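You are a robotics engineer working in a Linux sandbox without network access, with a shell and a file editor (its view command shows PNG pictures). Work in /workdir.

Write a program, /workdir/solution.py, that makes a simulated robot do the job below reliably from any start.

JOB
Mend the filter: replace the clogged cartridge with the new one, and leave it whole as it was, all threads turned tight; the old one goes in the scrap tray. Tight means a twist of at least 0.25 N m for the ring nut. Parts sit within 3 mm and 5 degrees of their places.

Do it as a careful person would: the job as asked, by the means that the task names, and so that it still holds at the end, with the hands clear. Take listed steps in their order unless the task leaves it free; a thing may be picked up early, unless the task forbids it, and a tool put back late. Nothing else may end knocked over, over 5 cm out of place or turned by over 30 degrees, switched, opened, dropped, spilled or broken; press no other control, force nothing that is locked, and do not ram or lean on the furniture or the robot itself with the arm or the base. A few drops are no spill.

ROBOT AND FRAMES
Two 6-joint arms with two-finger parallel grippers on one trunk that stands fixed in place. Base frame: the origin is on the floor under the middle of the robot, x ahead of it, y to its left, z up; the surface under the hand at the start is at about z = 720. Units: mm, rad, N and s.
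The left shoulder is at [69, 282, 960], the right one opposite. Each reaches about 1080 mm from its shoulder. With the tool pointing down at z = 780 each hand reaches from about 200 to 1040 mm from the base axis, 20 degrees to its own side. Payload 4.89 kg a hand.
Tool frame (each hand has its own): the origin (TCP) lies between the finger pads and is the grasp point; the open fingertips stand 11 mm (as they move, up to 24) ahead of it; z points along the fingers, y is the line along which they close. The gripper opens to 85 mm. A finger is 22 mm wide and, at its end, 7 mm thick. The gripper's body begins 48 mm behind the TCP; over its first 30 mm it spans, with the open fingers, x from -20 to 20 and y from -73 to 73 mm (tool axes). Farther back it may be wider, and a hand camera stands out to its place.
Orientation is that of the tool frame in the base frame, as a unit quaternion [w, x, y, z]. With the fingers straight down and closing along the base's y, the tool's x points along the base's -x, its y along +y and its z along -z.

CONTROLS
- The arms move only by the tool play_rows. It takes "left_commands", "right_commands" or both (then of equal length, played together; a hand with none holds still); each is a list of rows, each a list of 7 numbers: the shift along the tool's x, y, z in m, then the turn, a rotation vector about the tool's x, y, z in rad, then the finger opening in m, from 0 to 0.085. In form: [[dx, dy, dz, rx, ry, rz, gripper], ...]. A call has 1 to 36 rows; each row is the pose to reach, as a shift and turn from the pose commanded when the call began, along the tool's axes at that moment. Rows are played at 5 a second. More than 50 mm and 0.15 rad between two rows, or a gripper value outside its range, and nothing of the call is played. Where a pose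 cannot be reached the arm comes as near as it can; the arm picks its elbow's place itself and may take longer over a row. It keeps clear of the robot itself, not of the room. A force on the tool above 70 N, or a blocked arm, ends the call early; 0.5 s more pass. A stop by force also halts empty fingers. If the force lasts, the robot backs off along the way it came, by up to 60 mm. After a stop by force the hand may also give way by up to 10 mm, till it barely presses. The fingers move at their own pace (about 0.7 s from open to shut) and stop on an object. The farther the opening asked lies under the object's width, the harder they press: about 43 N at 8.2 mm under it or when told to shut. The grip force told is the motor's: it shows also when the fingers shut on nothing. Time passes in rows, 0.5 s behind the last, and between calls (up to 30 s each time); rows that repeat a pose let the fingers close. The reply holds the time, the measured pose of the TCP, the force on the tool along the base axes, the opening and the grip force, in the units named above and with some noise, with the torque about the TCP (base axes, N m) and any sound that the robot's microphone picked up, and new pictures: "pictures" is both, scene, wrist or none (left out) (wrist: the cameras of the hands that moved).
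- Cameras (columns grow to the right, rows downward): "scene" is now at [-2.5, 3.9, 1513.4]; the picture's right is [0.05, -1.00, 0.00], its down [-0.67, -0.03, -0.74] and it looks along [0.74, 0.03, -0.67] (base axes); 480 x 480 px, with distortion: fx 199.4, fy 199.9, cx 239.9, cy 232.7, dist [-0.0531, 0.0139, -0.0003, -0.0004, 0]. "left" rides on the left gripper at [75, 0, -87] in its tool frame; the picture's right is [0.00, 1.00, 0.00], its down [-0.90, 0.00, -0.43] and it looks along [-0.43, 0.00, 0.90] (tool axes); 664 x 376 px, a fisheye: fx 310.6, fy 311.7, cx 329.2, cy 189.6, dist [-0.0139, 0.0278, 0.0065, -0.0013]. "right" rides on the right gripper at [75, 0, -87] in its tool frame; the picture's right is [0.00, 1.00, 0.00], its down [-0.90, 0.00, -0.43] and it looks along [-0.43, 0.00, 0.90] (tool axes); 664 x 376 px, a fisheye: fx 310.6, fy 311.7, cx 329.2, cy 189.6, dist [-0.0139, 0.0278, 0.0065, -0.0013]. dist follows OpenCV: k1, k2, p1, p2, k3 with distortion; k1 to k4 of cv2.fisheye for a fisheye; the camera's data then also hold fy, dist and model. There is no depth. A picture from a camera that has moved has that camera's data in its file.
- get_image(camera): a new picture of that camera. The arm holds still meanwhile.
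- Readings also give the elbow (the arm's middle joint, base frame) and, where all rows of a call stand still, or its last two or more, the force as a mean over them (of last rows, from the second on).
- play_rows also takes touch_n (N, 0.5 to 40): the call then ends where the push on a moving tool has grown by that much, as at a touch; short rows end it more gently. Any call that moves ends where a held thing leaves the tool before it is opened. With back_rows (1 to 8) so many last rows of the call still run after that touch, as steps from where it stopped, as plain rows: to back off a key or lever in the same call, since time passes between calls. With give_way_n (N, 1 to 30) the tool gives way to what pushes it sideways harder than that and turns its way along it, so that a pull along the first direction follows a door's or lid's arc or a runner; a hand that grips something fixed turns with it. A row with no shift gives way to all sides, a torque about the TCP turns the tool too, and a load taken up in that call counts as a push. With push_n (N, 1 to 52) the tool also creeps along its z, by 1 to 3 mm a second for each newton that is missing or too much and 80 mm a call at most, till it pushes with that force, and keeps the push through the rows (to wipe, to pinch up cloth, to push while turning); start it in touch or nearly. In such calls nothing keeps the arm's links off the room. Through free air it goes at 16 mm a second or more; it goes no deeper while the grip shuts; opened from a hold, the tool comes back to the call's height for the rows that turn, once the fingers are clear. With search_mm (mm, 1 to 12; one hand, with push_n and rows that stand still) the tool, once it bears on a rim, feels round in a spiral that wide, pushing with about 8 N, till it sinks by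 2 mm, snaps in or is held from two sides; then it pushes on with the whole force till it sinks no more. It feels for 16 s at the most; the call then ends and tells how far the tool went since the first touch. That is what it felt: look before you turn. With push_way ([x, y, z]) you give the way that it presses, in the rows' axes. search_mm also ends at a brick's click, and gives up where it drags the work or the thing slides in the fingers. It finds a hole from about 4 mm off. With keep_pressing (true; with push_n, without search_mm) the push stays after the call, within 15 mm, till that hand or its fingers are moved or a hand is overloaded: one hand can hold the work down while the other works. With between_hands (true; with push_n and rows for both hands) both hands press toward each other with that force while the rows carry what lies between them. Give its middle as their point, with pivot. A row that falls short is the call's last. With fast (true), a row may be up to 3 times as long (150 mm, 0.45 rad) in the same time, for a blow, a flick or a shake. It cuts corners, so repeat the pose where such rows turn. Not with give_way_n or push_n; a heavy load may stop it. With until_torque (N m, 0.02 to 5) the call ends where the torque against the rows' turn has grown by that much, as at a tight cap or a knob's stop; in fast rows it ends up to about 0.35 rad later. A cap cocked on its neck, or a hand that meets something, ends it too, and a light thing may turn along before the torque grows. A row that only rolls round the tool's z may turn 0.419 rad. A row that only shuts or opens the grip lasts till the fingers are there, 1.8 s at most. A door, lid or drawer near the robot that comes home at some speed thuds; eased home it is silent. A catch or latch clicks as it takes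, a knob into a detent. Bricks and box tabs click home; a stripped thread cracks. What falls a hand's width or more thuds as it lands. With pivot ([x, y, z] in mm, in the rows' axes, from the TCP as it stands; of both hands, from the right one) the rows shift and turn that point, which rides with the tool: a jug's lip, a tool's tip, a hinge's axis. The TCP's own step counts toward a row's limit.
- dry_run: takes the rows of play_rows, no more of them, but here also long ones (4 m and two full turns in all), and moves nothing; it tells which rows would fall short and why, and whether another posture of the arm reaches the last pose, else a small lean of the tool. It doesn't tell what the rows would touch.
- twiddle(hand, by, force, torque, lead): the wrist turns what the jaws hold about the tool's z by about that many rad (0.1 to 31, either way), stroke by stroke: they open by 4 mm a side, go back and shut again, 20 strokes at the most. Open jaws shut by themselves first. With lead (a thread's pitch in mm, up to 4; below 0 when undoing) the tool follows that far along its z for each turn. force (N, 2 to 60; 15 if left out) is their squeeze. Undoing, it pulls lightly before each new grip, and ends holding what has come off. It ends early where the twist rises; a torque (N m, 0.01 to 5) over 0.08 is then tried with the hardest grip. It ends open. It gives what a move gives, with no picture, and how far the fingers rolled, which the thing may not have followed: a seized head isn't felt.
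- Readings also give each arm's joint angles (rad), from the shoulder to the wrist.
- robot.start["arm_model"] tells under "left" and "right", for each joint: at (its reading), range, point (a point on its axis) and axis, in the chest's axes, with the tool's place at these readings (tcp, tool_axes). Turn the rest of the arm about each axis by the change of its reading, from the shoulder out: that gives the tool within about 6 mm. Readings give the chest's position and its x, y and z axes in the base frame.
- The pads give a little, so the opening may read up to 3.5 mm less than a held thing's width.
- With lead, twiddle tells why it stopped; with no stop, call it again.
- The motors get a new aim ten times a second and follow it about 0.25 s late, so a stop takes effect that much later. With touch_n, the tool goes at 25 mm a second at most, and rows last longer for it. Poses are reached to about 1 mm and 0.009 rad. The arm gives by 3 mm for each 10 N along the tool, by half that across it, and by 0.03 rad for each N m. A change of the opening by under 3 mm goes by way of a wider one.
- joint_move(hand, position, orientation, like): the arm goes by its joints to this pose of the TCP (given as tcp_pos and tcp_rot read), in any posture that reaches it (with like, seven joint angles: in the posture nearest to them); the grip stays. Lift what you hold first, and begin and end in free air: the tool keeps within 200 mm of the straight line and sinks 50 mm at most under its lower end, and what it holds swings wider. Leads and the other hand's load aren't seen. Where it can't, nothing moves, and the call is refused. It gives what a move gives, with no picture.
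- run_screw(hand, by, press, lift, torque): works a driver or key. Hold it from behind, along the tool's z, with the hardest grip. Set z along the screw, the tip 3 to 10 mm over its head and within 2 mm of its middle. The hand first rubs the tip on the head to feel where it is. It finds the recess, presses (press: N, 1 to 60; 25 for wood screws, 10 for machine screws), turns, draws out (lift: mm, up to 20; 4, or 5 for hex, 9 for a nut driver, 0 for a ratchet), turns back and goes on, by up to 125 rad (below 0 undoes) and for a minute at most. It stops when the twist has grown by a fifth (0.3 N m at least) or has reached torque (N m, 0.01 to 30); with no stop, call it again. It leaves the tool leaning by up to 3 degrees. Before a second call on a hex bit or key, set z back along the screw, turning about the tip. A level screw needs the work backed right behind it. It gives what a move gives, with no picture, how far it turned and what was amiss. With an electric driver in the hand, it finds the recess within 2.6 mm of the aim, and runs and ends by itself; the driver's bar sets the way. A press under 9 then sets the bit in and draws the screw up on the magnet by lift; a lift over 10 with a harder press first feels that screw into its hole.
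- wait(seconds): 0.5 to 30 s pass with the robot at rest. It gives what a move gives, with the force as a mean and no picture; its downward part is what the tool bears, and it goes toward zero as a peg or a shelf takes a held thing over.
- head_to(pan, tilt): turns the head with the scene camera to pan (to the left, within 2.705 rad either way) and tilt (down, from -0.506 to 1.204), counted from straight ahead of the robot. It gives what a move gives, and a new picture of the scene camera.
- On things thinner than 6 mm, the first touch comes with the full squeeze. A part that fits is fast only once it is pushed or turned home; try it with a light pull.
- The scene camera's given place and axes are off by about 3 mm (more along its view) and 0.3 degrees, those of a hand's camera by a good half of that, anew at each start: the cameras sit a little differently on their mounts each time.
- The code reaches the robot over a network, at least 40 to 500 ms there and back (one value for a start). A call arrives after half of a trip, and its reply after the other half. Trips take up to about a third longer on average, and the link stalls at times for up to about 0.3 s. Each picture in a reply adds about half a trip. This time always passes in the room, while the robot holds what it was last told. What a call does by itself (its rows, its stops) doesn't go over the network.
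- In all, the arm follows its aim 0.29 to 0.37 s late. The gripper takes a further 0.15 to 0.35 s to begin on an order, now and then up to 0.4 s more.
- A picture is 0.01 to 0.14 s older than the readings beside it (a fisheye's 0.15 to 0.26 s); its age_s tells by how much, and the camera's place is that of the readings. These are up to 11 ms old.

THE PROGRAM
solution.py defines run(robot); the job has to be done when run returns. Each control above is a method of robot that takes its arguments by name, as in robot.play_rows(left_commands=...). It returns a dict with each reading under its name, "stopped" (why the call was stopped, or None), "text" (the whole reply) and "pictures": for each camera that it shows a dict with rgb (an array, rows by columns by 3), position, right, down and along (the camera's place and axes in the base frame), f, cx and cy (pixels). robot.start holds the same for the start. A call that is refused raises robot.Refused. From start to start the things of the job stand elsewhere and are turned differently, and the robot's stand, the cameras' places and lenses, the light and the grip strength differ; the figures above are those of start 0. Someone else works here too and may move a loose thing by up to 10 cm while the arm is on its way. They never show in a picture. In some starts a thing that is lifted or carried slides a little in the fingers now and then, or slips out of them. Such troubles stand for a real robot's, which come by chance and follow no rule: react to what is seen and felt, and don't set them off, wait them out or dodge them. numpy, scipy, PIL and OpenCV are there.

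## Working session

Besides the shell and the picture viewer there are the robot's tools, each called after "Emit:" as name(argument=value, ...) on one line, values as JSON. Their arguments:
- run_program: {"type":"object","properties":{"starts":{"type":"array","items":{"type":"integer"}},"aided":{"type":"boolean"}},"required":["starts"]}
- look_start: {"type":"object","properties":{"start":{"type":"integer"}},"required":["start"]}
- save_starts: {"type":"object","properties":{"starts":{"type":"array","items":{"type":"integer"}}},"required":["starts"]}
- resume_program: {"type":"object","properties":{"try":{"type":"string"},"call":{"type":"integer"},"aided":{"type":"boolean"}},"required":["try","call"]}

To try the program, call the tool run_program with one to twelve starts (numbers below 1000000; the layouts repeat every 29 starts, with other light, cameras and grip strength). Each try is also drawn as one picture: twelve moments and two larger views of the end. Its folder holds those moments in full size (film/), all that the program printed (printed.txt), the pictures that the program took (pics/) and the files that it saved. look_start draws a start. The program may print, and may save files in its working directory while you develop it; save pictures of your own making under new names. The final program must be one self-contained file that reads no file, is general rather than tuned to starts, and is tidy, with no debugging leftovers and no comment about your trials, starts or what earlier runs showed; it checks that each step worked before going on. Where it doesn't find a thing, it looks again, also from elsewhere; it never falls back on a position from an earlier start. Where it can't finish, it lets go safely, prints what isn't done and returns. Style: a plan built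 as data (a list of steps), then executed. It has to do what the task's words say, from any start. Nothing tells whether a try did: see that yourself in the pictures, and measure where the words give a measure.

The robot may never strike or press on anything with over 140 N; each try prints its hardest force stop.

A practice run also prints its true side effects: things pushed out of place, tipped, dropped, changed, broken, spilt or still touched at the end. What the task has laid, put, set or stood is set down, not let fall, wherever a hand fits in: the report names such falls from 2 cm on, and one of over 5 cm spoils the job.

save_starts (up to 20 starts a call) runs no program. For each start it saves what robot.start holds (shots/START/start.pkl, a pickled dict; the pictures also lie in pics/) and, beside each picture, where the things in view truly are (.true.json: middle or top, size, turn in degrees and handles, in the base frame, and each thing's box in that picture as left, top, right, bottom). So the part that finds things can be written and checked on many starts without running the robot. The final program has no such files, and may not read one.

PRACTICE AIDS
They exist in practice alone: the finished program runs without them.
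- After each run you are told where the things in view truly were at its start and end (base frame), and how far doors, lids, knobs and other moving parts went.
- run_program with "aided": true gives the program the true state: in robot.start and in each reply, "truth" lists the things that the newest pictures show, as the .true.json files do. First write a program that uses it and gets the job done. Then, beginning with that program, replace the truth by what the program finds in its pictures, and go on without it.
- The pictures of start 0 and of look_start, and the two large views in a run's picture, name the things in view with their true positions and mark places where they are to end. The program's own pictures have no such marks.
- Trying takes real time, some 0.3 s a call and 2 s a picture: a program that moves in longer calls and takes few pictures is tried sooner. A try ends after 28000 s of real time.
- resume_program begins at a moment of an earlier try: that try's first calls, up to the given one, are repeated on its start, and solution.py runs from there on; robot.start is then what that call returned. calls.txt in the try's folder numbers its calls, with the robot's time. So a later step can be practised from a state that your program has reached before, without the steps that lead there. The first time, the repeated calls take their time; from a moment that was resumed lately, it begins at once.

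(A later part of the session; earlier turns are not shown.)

Emit:
run_program(starts=[300,301,302,303,304,305,306,307,308,309], aided=true)

```text
start 300: the program ran to its end; ended at 480 s after 150 calls; force stops 0; side effects: none; picture: runs/035_start300/film.png
truly, at the start (base frame, mm): filter dome middle [632.0, 35.0, 812.0], turned -90.0 degrees; new cartridge middle [674.0, 177.0, 754.0], turned -97.0 degrees; ring nut middle [632.0, 35.0, 769.0], turned -90.0 degrees; scrap tray top [557.0, -245.0, 724.0], turned -90.0 degrees; cartridge rack middle [567.0, 305.0, 732.0], turned -90.0 degrees; scrap tray middle [557.0, -245.0, 735.0], turned -90.0 degrees; brass stem middle [532.0, -450.0, 759.0], turned -90.0 degrees
truly, at the end (base frame, mm): filter dome middle [574.0, -41.0, 755.0], turned 6.0 degrees; new cartridge middle [674.0, 177.0, 754.0], turned -97.0 degrees; ring nut middle [561.0, -47.0, 729.0], turned -106.0 degrees; clogged cartridge middle [632.0, 35.0, 801.0], turned -90.0 degrees; scrap tray top [557.0, -245.0, 724.0], turned -90.0 degrees; brass stem middle [432.0, -450.0, 759.0], turned -90.0 degrees; brass stem middle [482.0, -450.0, 759.0], turned -90.0 degrees; brass stem middle [432.0, -500.0, 759.0], turned -90.0 degrees; brass stem middle [482.0, -500.0, 759.0], turned -90.0 degrees; brass stem middle [532.0, -450.0, 759.0], turned -90.0 degrees; brass stem middle [532.0, -500.0, 759.0], turned -90.0 degrees; air coupling middle [582.0, -450.0, 757.0], turned -90.0 degrees; stem rack middle [507.0, -475.0, 733.0], turned -90.0 degrees; exhaust silencer middle [582.0, -500.0, 758.0], turned -90.0 degrees; black hose plug middle [444.0, 569.0, 727.0], turned -146.0 degrees; blue hose plug middle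 [394.0, 569.0, 727.0], turned -146.0 degrees
stand the dome and the nut aside: the dome with its ring nut slipped from the fingers
stand the dome and the nut aside: the dome with its ring nut is nowhere to be seen
stand the dome and the nut aside: the dome with its ring nut is nowhere to be seen
stand the dome and the nut aside: the dome with its ring nut is nowhere to be seen
stand the dome and the nut aside: the dome with its ring nut is nowhere to be seen
stand the dome and the nut aside: the dome with its ring nut is nowhere to be seen
stand the dome and the nut aside: the dome with its ring nut is nowhere to be seen
Not done: stand the dome and the nut aside; lay the clogged cartridge in the scrap tray; push the new cartridge home; put the dome and the nut back; turn the ring nut tight; take the hands clear

start 301: the program ran to its end; ended at 572 s after 185 calls; force stops 0; side effects: none; picture: runs/035_start301/film.png
truly, at the start (base frame, mm): filter dome middle [632.0, 35.0, 812.0], turned -90.0 degrees; new cartridge middle [580.0, 139.0, 754.0], turned -177.0 degrees; ring nut middle [632.0, 35.0, 769.0], turned -90.0 degrees; scrap tray top [557.0, -245.0, 724.0], turned -90.0 degrees; cartridge rack middle [567.0, 305.0, 732.0], turned -90.0 degrees; scrap tray middle [557.0, -245.0, 735.0], turned -90.0 degrees; filter leaflet middle [815.0, -3.0, 853.0], turned -97.0 degrees; brass stem middle [532.0, -450.0, 759.0], turned -90.0 degrees; air coupling middle [582.0, -450.0, 757.0], turned -90.0 degrees; brass stem middle [482.0, -450.0, 759.0], turned -90.0 degrees; brass stem middle [432.0, -450.0, 759.0], turned -90.0 degrees; yellow lead plug middle [494.0, 569.0, 727.0], turned -146.0 degrees; black hose plug middle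 [444.0, 569.0, 727.0], turned -146.0 degrees; exhaust silencer middle [582.0, -500.0, 758.0], turned -90.0 degrees; brass stem middle [532.0, -500.0, 759.0], turned -90.0 degrees; brass stem middle [482.0, -500.0, 759.0], turned -90.0 degrees
truly, at the end (base frame, mm): filter dome middle [632.0, 35.0, 812.0], turned -80.0 degrees; new cartridge middle [632.0, 35.0, 801.0], turned -177.0 degrees; ring nut middle [632.0, 35.0, 769.0], turned -40.0 degrees; clogged cartridge middle [563.0, -244.0, 738.0], turned -90.0 degrees; scrap tray top [557.0, -245.0, 724.0], turned -90.0 degrees; brass stem middle [432.0, -450.0, 759.0], turned -90.0 degrees; brass stem middle [482.0, -450.0, 759.0], turned -90.0 degrees; brass stem middle [432.0, -500.0, 759.0], turned -90.0 degrees; brass stem middle [482.0, -500.0, 759.0], turned -90.0 degrees; brass stem middle [532.0, -450.0, 759.0], turned -90.0 degrees; brass stem middle [532.0, -500.0, 759.0], turned -90.0 degrees; air coupling middle [582.0, -450.0, 757.0], turned -90.0 degrees; stem rack middle [507.0, -475.0, 733.0], turned -90.0 degrees; exhaust silencer middle [582.0, -500.0, 758.0], turned -90.0 degrees; black hose plug middle [444.0, 569.0, 727.0], turned -146.0 degrees; blue hose plug middle [394.0, 569.0, 727.0], turned -146.0 degrees
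stand the dome and the nut aside: the dome with its ring nut slipped from the fingers
put the dome and the nut back: the dome with its ring nut slipped from the fingers
The filter is mended.

start 302: the program ran to its end; ended at 858 s after 245 calls; force stops 0; side effects: cartridge old was dropped, not set down; picture: runs/035_start302/film.png
truly, at the start (base frame, mm): filter dome middle [632.0, -15.0, 812.0], turned -90.0 degrees; new cartridge middle [604.0, 182.0, 754.0], turned 8.0 degrees; ring nut middle [632.0, -15.0, 769.0], turned -90.0 degrees; scrap tray top [557.0, -295.0, 724.0], turned -90.0 degrees; scrap tray middle [557.0, -295.0, 735.0], turned -90.0 degrees; cartridge rack middle [567.0, 255.0, 732.0], turned -90.0 degrees; air coupling middle [582.0, -500.0, 757.0], turned -90.0 degrees; brass stem middle [532.0, -500.0, 759.0], turned -90.0 degrees; filter leaflet middle [813.0, -35.0, 853.0], turned -85.0 degrees; brass stem middle [482.0, -500.0, 759.0], turned -90.0 degrees
truly, at the end (base frame, mm): filter dome middle [632.0, -15.0, 812.0], turned -83.0 degrees; new cartridge middle [632.0, -15.0, 801.0], turned -104.0 degrees; ring nut middle [632.0, -15.0, 769.0], turned -53.0 degrees; clogged cartridge middle [568.0, -289.0, 738.0], turned -90.0 degrees; scrap tray top [558.0, -295.0, 724.0], turned -90.0 degrees; brass stem middle [432.0, -500.0, 759.0], turned -90.0 degrees; brass stem middle [482.0, -500.0, 759.0], turned -90.0 degrees; brass stem middle [432.0, -550.0, 759.0], turned -90.0 degrees; brass stem middle [532.0, -500.0, 759.0], turned -90.0 degrees; brass stem middle [482.0, -550.0, 759.0], turned -90.0 degrees; black hose plug middle [444.0, 519.0, 727.0], turned -146.0 degrees; blue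 hose plug middle [394.0, 519.0, 727.0], turned -146.0 degrees; brass stem middle [532.0, -550.0, 759.0], turned -90.0 degrees; yellow lead plug middle [494.0, 519.0, 727.0], turned -146.0 degrees; air coupling middle [582.0, -500.0, 757.0], turned -90.0 degrees; stem rack middle [507.0, -525.0, 733.0], turned -90.0 degrees
stand the dome and the nut aside: the dome with its ring nut slipped from the fingers
stand the dome and the nut aside: the dome is not clear of the filter
lay the clogged cartridge in the scrap tray: the clogged cartridge slipped from the fingers
push the new cartridge home: the new cartridge slipped from the fingers
put the dome and the nut back: the dome with its ring nut slipped from the fingers
The filter is mended.

start 303: the program ran to its end; ended at 839 s after 263 calls; force stops 0; side effects: cartridge old was dropped, not set down; picture: runs/035_start303/film.png
truly, at the start (base frame, mm): filter dome middle [632.0, 35.0, 812.0], turned -90.0 degrees; new cartridge middle [451.0, 261.0, 754.0], turned 90.0 degrees; ring nut middle [632.0, 35.0, 769.0], turned -90.0 degrees; scrap tray top [557.0, -245.0, 724.0], turned -90.0 degrees; scrap tray middle [557.0, -245.0, 735.0], turned -90.0 degrees; brass stem middle [532.0, -450.0, 759.0], turned -90.0 degrees; brass stem middle [482.0, -450.0, 759.0], turned -90.0 degrees; air coupling middle [582.0, -450.0, 757.0], turned -90.0 degrees; brass stem middle [432.0, -450.0, 759.0], turned -90.0 degrees; cartridge rack middle [567.0, 305.0, 732.0], turned -90.0 degrees; filter leaflet middle [829.0, -82.0, 853.0], turned -97.0 degrees; brass stem middle [532.0, -500.0, 759.0], turned -90.0 degrees; exhaust silencer middle [582.0, -500.0, 758.0], turned -90.0 degrees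; brass stem middle [482.0, -500.0, 759.0], turned -90.0 degrees; stem rack middle [507.0, -475.0, 733.0], turned -90.0 degrees; brass stem middle [432.0, -500.0, 759.0], turned -90.0 degrees
truly, at the end (base frame, mm): filter dome middle [632.0, 35.0, 812.0], turned 35.0 degrees; new cartridge middle [632.0, 35.0, 801.0], turned 54.0 degrees; ring nut middle [632.0, 35.0, 769.0], turned 68.0 degrees; clogged cartridge middle [579.0, -240.0, 738.0], turned -89.0 degrees; scrap tray top [549.0, -238.0, 724.0], turned -90.0 degrees; brass stem middle [432.0, -450.0, 759.0], turned -90.0 degrees; brass stem middle [482.0, -450.0, 759.0], turned -90.0 degrees; brass stem middle [432.0, -500.0, 759.0], turned -90.0 degrees; brass stem middle [482.0, -500.0, 759.0], turned -90.0 degrees; brass stem middle [532.0, -450.0, 759.0], turned -90.0 degrees; brass stem middle [532.0, -500.0, 759.0], turned -90.0 degrees; air coupling middle [582.0, -450.0, 757.0], turned -90.0 degrees; stem rack middle [507.0, -475.0, 733.0], turned -90.0 degrees; exhaust silencer middle [582.0, -500.0, 758.0], turned -90.0 degrees; black hose plug middle [444.0, 569.0, 727.0], turned -146.0 degrees; blue hose plug middle [394.0, 569.0, 727.0], turned -146.0 degrees
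stand the dome and the nut aside: the dome with its ring nut slipped from the fingers
lay the clogged cartridge in the scrap tray: the clogged cartridge slipped from the fingers
push the new cartridge home: the new cartridge slipped from the fingers
put the dome and the nut back: the dome with its ring nut slipped from the fingers
The filter is mended.

start 304: the program ran to its end; ended at 651 s after 218 calls; force stops 0; side effects: cartridge old was dropped, not set down; picture: runs/035_start304/film.png
truly, at the start (base frame, mm): filter dome middle [632.0, 35.0, 812.0], turned -90.0 degrees; new cartridge middle [606.0, 153.0, 754.0], turned -167.0 degrees; ring nut middle [632.0, 35.0, 769.0], turned -90.0 degrees; scrap tray top [557.0, -245.0, 724.0], turned -90.0 degrees; scrap tray middle [557.0, -245.0, 735.0], turned -90.0 degrees; air coupling middle [582.0, -450.0, 757.0], turned -90.0 degrees; cartridge rack middle [567.0, 305.0, 732.0], turned -90.0 degrees; brass stem middle [532.0, -450.0, 759.0], turned -90.0 degrees; exhaust silencer middle [582.0, -500.0, 758.0], turned -90.0 degrees; brass stem middle [482.0, -450.0, 759.0], turned -90.0 degrees; brass stem middle [532.0, -500.0, 759.0], turned -90.0 degrees; filter leaflet middle [817.0, 172.0, 853.0], turned -90.0 degrees; stem rack middle [507.0, -475.0, 733.0], turned -90.0 degrees; brass stem middle [482.0, -500.0, 759.0], turned -90.0 degrees; brass stem middle [432.0, -450.0, 759.0], turned -90.0 degrees; brass stem middle [432.0, -500.0, 759.0], turned -90.0 degrees
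truly, at the end (base frame, mm): filter dome middle [632.0, 35.0, 812.0], turned -90.0 degrees; new cartridge middle [632.0, 35.0, 801.0], turned -157.0 degrees; ring nut middle [632.0, 35.0, 769.0], turned -57.0 degrees; clogged cartridge middle [566.0, -249.0, 738.0], turned -90.0 degrees; scrap tray top [557.0, -245.0, 724.0], turned -90.0 degrees; brass stem middle [432.0, -450.0, 759.0], turned -90.0 degrees; brass stem middle [482.0, -450.0, 759.0], turned -90.0 degrees; brass stem middle [432.0, -500.0, 759.0], turned -90.0 degrees; brass stem middle [482.0, -500.0, 759.0], turned -90.0 degrees; brass stem middle [532.0, -450.0, 759.0], turned -90.0 degrees; brass stem middle [532.0, -500.0, 759.0], turned -90.0 degrees; air coupling middle [582.0, -450.0, 757.0], turned -90.0 degrees; stem rack middle [507.0, -475.0, 733.0], turned -90.0 degrees; exhaust silencer middle [582.0, -500.0, 758.0], turned -90.0 degrees; black hose plug middle [444.0, 569.0, 727.0], turned -146.0 degrees; blue hose plug middle [394.0, 569.0, 727.0], turned -146.0 degrees
lay the clogged cartridge in the scrap tray: the clogged cartridge slipped from the fingers
push the new cartridge home: the new cartridge slipped from the fingers
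put the dome and the nut back: the dome with its ring nut slipped from the fingers
The filter is mended.

start 305: the program ran to its end; ended at 826 s after 262 calls; force stops 0; side effects: cartridge old was dropped, not set down; picture: runs/035_start305/film.png
truly, at the start (base frame, mm): filter dome middle [632.0, 35.0, 812.0], turned -90.0 degrees; new cartridge middle [697.0, 169.0, 754.0], turned 23.0 degrees; ring nut middle [632.0, 35.0, 769.0], turned -90.0 degrees; scrap tray top [557.0, -245.0, 724.0], turned -90.0 degrees; cartridge rack middle [567.0, 305.0, 732.0], turned -90.0 degrees; scrap tray middle [557.0, -245.0, 735.0], turned -90.0 degrees; brass stem middle [532.0, -450.0, 759.0], turned -90.0 degrees; brass stem middle [482.0, -450.0, 759.0], turned -90.0 degrees; air coupling middle [582.0, -450.0, 757.0], turned -90.0 degrees; brass stem middle [432.0, -450.0, 759.0], turned -90.0 degrees; filter leaflet middle [870.0, 100.0, 853.0], turned -88.0 degrees
truly, at the end (base frame, mm): filter dome middle [632.0, 35.0, 812.0], turned -89.0 degrees; new cartridge middle [632.0, 35.0, 801.0], turned -105.0 degrees; ring nut middle [632.0, 35.0, 769.0], turned -53.0 degrees; clogged cartridge middle [533.0, -245.0, 738.0], turned -91.0 degrees; scrap tray top [557.0, -245.0, 724.0], turned -90.0 degrees; brass stem middle [432.0, -450.0, 759.0], turned -90.0 degrees; brass stem middle [482.0, -450.0, 759.0], turned -90.0 degrees; brass stem middle [432.0, -500.0, 759.0], turned -90.0 degrees; brass stem middle [482.0, -500.0, 759.0], turned -90.0 degrees; brass stem middle [532.0, -450.0, 759.0], turned -90.0 degrees; brass stem middle [532.0, -500.0, 759.0], turned -90.0 degrees; air coupling middle [582.0, -450.0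, 757.0], turned -90.0 degrees; stem rack middle [507.0, -475.0, 733.0], turned -90.0 degrees; exhaust silencer middle [582.0, -500.0, 758.0], turned -90.0 degrees; black hose plug middle [444.0, 569.0, 727.0], turned -146.0 degrees; blue hose plug middle [394.0, 569.0, 727.0], turned -146.0 degrees
stand the dome and the nut aside: the dome with its ring nut slipped from the fingers
lay the clogged cartridge in the scrap tray: the clogged cartridge slipped from the fingers
push the new cartridge home: the new cartridge slipped from the fingers
push the new cartridge home: the new cartridge is nowhere to be seen
push the new cartridge home: the fingers missed the new cartridge
push the new cartridge home: the fingers missed the new cartridge
put the dome and the nut back: the dome with its ring nut slipped from the fingers
The filter is mended.

start 306: the program ran to its end; ended at 668 s after 217 calls; force stops 0; side effects: cartridge old was dropped, not set down; picture: runs/035_start306/film.png
truly, at the start (base frame, mm): filter dome middle [632.0, 35.0, 812.0], turned -90.0 degrees; new cartridge middle [628.0, 173.0, 754.0], turned 1.0 degrees; ring nut middle [632.0, 35.0, 769.0], turned -90.0 degrees; scrap tray top [557.0, -245.0, 724.0], turned -90.0 degrees; scrap tray middle [557.0, -245.0, 735.0], turned -90.0 degrees; cartridge rack middle [567.0, 305.0, 732.0], turned -90.0 degrees; air coupling middle [582.0, -450.0, 757.0], turned -90.0 degrees; filter leaflet middle [866.0, -67.0, 853.0], turned -85.0 degrees; brass stem middle [532.0, -450.0, 759.0], turned -90.0 degrees; exhaust silencer middle [582.0, -500.0, 758.0], turned -90.0 degrees; brass stem middle [482.0, -450.0, 759.0], turned -90.0 degrees; brass stem middle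 [532.0, -500.0, 759.0], turned -90.0 degrees; stem rack middle [507.0, -475.0, 733.0], turned -90.0 degrees; brass stem middle [432.0, -450.0, 759.0], turned -90.0 degrees; brass stem middle [482.0, -500.0, 759.0], turned -90.0 degrees; brass stem middle [432.0, -500.0, 759.0], turned -90.0 degrees
truly, at the end (base frame, mm): filter dome middle [632.0, 35.0, 812.0], turned -83.0 degrees; new cartridge middle [632.0, 35.0, 801.0], turned -136.0 degrees; ring nut middle [632.0, 35.0, 770.0], turned -41.0 degrees; clogged cartridge middle [566.0, -245.0, 738.0], turned -90.0 degrees; scrap tray top [557.0, -245.0, 724.0], turned -90.0 degrees; brass stem middle [432.0, -450.0, 759.0], turned -90.0 degrees; brass stem middle [482.0, -450.0, 759.0], turned -90.0 degrees; brass stem middle [432.0, -500.0, 759.0], turned -90.0 degrees; brass stem middle [482.0, -500.0, 759.0], turned -90.0 degrees; brass stem middle [532.0, -450.0, 759.0], turned -90.0 degrees; brass stem middle [532.0, -500.0, 759.0], turned -90.0 degrees; air coupling middle [582.0, -450.0, 757.0], turned -90.0 degrees; stem rack middle [507.0, -475.0, 733.0], turned -90.0 degrees; exhaust silencer middle [582.0, -500.0, 758.0], turned -90.0 degrees; black hose plug middle [444.0, 569.0, 727.0], turned -146.0 degrees; blue hose plug middle [394.0, 569.0, 727.0], turned -146.0 degrees
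stand the dome and the nut aside: the dome with its ring nut slipped from the fingers
lay the clogged cartridge in the scrap tray: the clogged cartridge slipped from the fingers
push the new cartridge home: the new cartridge slipped from the fingers
put the dome and the nut back: the dome with its ring nut slipped from the fingers
The filter is mended.

start 307: the program crashed; ended at 367 s after 113 calls; force stops 0; side effects: scrap tray was pushed out of place; cartridge old is still touched; scrap tray is still touched; cartridge old was dropped, not set down; picture: runs/035_start307/film.png
truly, at the start (base frame, mm): filter dome middle [632.0, 35.0, 812.0], turned -90.0 degrees; new cartridge middle [616.0, 103.0, 762.0], turned 4.0 degrees; ring nut middle [632.0, 35.0, 769.0], turned -90.0 degrees; scrap tray top [557.0, -245.0, 724.0], turned -90.0 degrees; scrap tray middle [557.0, -245.0, 735.0], turned -90.0 degrees; cartridge rack middle [567.0, 305.0, 732.0], turned -90.0 degrees; brass stem middle [532.0, -450.0, 759.0], turned -90.0 degrees; brass stem middle [482.0, -450.0, 759.0], turned -90.0 degrees; air coupling middle [582.0, -450.0, 757.0], turned -90.0 degrees; brass stem middle [432.0, -450.0, 759.0], turned -90.0 degrees; filter leaflet middle [827.0, 78.0, 853.0], turned -91.0 degrees; brass stem middle [532.0, -500.0, 759.0], turned -90.0 degrees; exhaust silencer middle [582.0, -500.0, 758.0], turned -90.0 degrees; brass stem middle [482.0, -500.0, 759.0], turned -90.0 degrees; stem rack middle [507.0, -475.0, 733.0], turned -90.0 degrees; brass stem middle [432.0, -500.0, 759.0], turned -90.0 degrees
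truly, at the end (base frame, mm): filter dome middle [463.0, -104.0, 762.0], turned -88.0 degrees; new cartridge middle [616.0, 103.0, 762.0], turned 4.0 degrees; ring nut middle [464.0, -103.0, 729.0], turned -45.0 degrees; clogged cartridge middle [487.0, -99.0, 951.0], turned 100.0 degrees; scrap tray middle [531.0, -60.0, 938.0], turned -90.0 degrees; black hose plug middle [444.0, 569.0, 727.0], turned -146.0 degrees; blue hose plug middle [394.0, 569.0, 727.0], turned -146.0 degrees; yellow lead plug middle [494.0, 569.0, 727.0], turned -146.0 degrees; cartridge rack middle [567.0, 305.0, 732.0], turned -90.0 degrees; brass stem middle [482.0, -450.0, 759.0], turned -90.0 degrees; brass stem middle [432.0, -450.0, 759.0], turned -90.0 degrees; brass stem middle [532.0, -450.0, 759.0], turned -90.0 degrees; air coupling middle [582.0, -450.0, 757.0], turned -90.0 degrees; filter leaflet middle [827.0, 78.0, 853.0], turned -91.0 degrees; stem rack middle [507.0, -475.0, 733.0], turned -90.0 degrees; brass stem middle [482.0, -500.0, 759.0], turned -90.0 degrees
stand the dome and the nut aside: the dome with its ring nut slipped from the fingers
lay the clogged cartridge in the scrap tray: the clogged cartridge slipped from the fingers
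lay the clogged cartridge in the scrap tray: the clogged cartridge is not in the tray
lay the clogged cartridge in the scrap tray: the fingers met something beside the clogged cartridge
lay the clogged cartridge in the scrap tray: the scrap tray is nowhere to be seen
Traceback (most recent call last):
  File "solution.py", line 859, in run
    try: _run(P)
         ~~~~^^^
  File "solution.py", line 790, in run
    if not attempt(robot, job, name, action):
           ~~~~~~~^^^^^^^^^^^^^^^^^^^^^^^^^^
  File "solution.py", line 828, in attempt
    return _attempt(robot, job, name, act)
  File "solution.py", line 779, in attempt
    job.let_go()
    ~~~~~~~~~~^^
  File "solution.py", line 598, in let_go
    self.put_aside(arm, self.free_spot(arm))
    ~~~~~~~~~~~~~~^^^^^^^^^^^^^^^^^^^^^^^^^^
  File "solution.py", line 570, in put_aside
    self.put_down(arm, spot, TABLE, angles)
    ~~~~~~~~~~~~~^^^^^^^^^^^^^^^^^^^^^^^^^^
  File "solution.py", line 558, in put_down
    self.carry(arm, xy, floor + 34, angles)
    ~~~~~~~~~~^^^^^^^^^^^^^^^^^^^^^^^^^^^^^
  File "solution.py", line 555, in carry
    arm.travel(arm.placing(xy, floor, angles), angles, level)
    ~~~~~~~~~~^^^^^^^^^^^^^^^^^^^^^^^^^^^^^^^^^^^^^^^^^^^^^^^
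  File "solution.py", line 359, in travel
    self.move(up, up, across, across, (place, angles), **options)
    ~~~~~~~~~^^^^^^^^^^^^^^^^^^^^^^^^^^^^^^^^^^^^^^^^^^^^^^^^^^^^
  File "solution.py", line 341, in move
    self.reply = self.robot.play_rows(**{f"{self.side}_commands": np.array(rows).tolist()}, **guard, **extra)
                 ~~~~~~~~~~~~~~~~~~~~^^^^^^^^^^^^^^^^^^^^^^^^^^^^^^^^^^^^^^^^^^^^^^^^^^^^^^^^^^^^^^^^^^^^^^^^
  File "solution.py", line 874, in _chaos
    step = names[names.index('act') + 1]
                 ~~~~~~~~~~~^^^^^^^
ValueError: 'act' is not in list

start 308: the program ran to its end; ended at 729 s after 207 calls; force stops 0; side effects: cartridge old was dropped, not set down; picture: runs/035_start308/film.png
truly, at the start (base frame, mm): filter dome middle [632.0, 35.0, 812.0], turned -90.0 degrees; new cartridge middle [644.0, 168.0, 754.0], turned -60.0 degrees; ring nut middle [632.0, 35.0, 769.0], turned -90.0 degrees; scrap tray top [557.0, -245.0, 724.0], turned -90.0 degrees; scrap tray middle [557.0, -245.0, 735.0], turned -90.0 degrees; air coupling middle [582.0, -450.0, 757.0], turned -90.0 degrees; brass stem middle [532.0, -450.0, 759.0], turned -90.0 degrees; cartridge rack middle [567.0, 305.0, 732.0], turned -90.0 degrees; brass stem middle [482.0, -450.0, 759.0], turned -90.0 degrees; brass stem middle [432.0, -450.0, 759.0], turned -90.0 degrees; exhaust silencer middle [582.0, -500.0, 758.0], turned -90.0 degrees; filter leaflet middle [838.0, 71.0, 853.0], turned -84.0 degrees; brass stem middle [532.0, -500.0, 759.0], turned -90.0 degrees; brass stem middle [482.0, -500.0, 759.0], turned -90.0 degrees; stem rack middle [507.0, -475.0, 733.0], turned -90.0 degrees; brass stem middle [432.0, -500.0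, 759.0], turned -90.0 degrees
truly, at the end (base frame, mm): filter dome middle [487.0, -99.0, 762.0], turned -89.0 degrees; new cartridge middle [358.0, 172.0, 734.0], turned 91.0 degrees; ring nut middle [486.0, -99.0, 729.0], turned -39.0 degrees; clogged cartridge middle [566.0, -279.0, 738.0], turned 82.0 degrees; scrap tray top [558.0, -245.0, 724.0], turned -90.0 degrees; brass stem middle [432.0, -450.0, 759.0], turned -90.0 degrees; brass stem middle [482.0, -450.0, 759.0], turned -90.0 degrees; brass stem middle [432.0, -500.0, 759.0], turned -90.0 degrees; brass stem middle [482.0, -500.0, 759.0], turned -90.0 degrees; brass stem middle [532.0, -450.0, 759.0], turned -90.0 degrees; brass stem middle [532.0, -500.0, 759.0], turned -90.0 degrees; stem rack middle [507.0, -475.0, 733.0], turned -90.0 degrees; air coupling middle [582.0, -450.0, 757.0], turned -90.0 degrees; exhaust silencer middle [582.0, -500.0, 758.0], turned -90.0 degrees; black hose plug middle [444.0, 569.0, 727.0], turned -146.0 degrees; blue hose plug middle [394.0, 569.0, 727.0], turned -146.0 degrees
stand the dome and the nut aside: the dome with its ring nut slipped from the fingers
lay the clogged cartridge in the scrap tray: the clogged cartridge slipped from the fingers
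push the new cartridge home: the new cartridge slipped from the fingers
push the new cartridge home: the new cartridge slipped from the fingers
push the new cartridge home: the new cartridge is no longer where it was
push the new cartridge home: the new cartridge is nowhere to be seen
push the new cartridge home: the new cartridge is nowhere to be seen
push the new cartridge home: the new cartridge is nowhere to be seen
push the new cartridge home: the new cartridge is nowhere to be seen
Not done: push the new cartridge home; put the dome and the nut back; turn the ring nut tight; take the hands clear

start 309: the program ran to its end; ended at 785 s after 245 calls; force stops 0; side effects: none; picture: runs/035_start309/film.png
truly, at the start (base frame, mm): filter dome middle [632.0, -15.0, 812.0], turned -90.0 degrees; new cartridge middle [683.0, 94.0, 754.0], turned -98.0 degrees; ring nut middle [632.0, -15.0, 769.0], turned -90.0 degrees; scrap tray top [557.0, -295.0, 724.0], turned -90.0 degrees; scrap tray middle [557.0, -295.0, 735.0], turned -90.0 degrees; cartridge rack middle [567.0, 255.0, 732.0], turned -90.0 degrees; filter leaflet middle [829.0, 54.0, 853.0], turned -86.0 degrees; brass stem middle [532.0, -500.0, 759.0], turned -90.0 degrees; air coupling middle [582.0, -500.0, 757.0], turned -90.0 degrees; brass stem middle [482.0, -500.0, 759.0], turned -90.0 degrees; brass stem middle [432.0, -500.0, 759.0], turned -90.0 degrees; exhaust silencer middle [582.0, -550.0, 758.0], turned -90.0 degrees; brass stem middle [532.0, -550.0, 759.0], turned -90.0 degrees; brass stem middle [482.0, -550.0, 759.0], turned -90.0 degrees; brass stem middle [432.0, -550.0, 759.0], turned -90.0 degrees; stem rack middle [507.0, -525.0, 733.0], turned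 -90.0 degrees
truly, at the end (base frame, mm): filter dome middle [632.0, -15.0, 812.0], turned -86.0 degrees; new cartridge middle [632.0, -15.0, 801.0], turned 134.0 degrees; ring nut middle [632.0, -15.0, 769.0], turned -54.0 degrees; clogged cartridge middle [561.0, -288.0, 738.0], turned -91.0 degrees; scrap tray top [557.0, -295.0, 724.0], turned -90.0 degrees; brass stem middle [432.0, -500.0, 759.0], turned -90.0 degrees; brass stem middle [482.0, -500.0, 759.0], turned -90.0 degrees; brass stem middle [432.0, -550.0, 759.0], turned -90.0 degrees; brass stem middle [532.0, -500.0, 759.0], turned -90.0 degrees; brass stem middle [482.0, -550.0, 759.0], turned -90.0 degrees; brass stem middle [532.0, -550.0, 759.0], turned -90.0 degrees; black hose plug middle [444.0, 519.0, 727.0], turned -146.0 degrees; blue hose plug middle [394.0, 519.0, 727.0], turned -146.0 degrees; air coupling middle [582.0, -500.0, 757.0], turned -90.0 degrees; yellow lead plug middle [494.0, 519.0, 727.0], turned -146.0 degrees; stem rack middle [507.0, -525.0, 733.0], turned -90.0 degrees
stand the dome and the nut aside: the dome with its ring nut slipped from the fingers
stand the dome and the nut aside: the dome is not clear of the filter
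push the new cartridge home: the new cartridge slipped from the fingers
put the dome and the nut back: the dome with its ring nut slipped from the fingers
The filter is mended.
```

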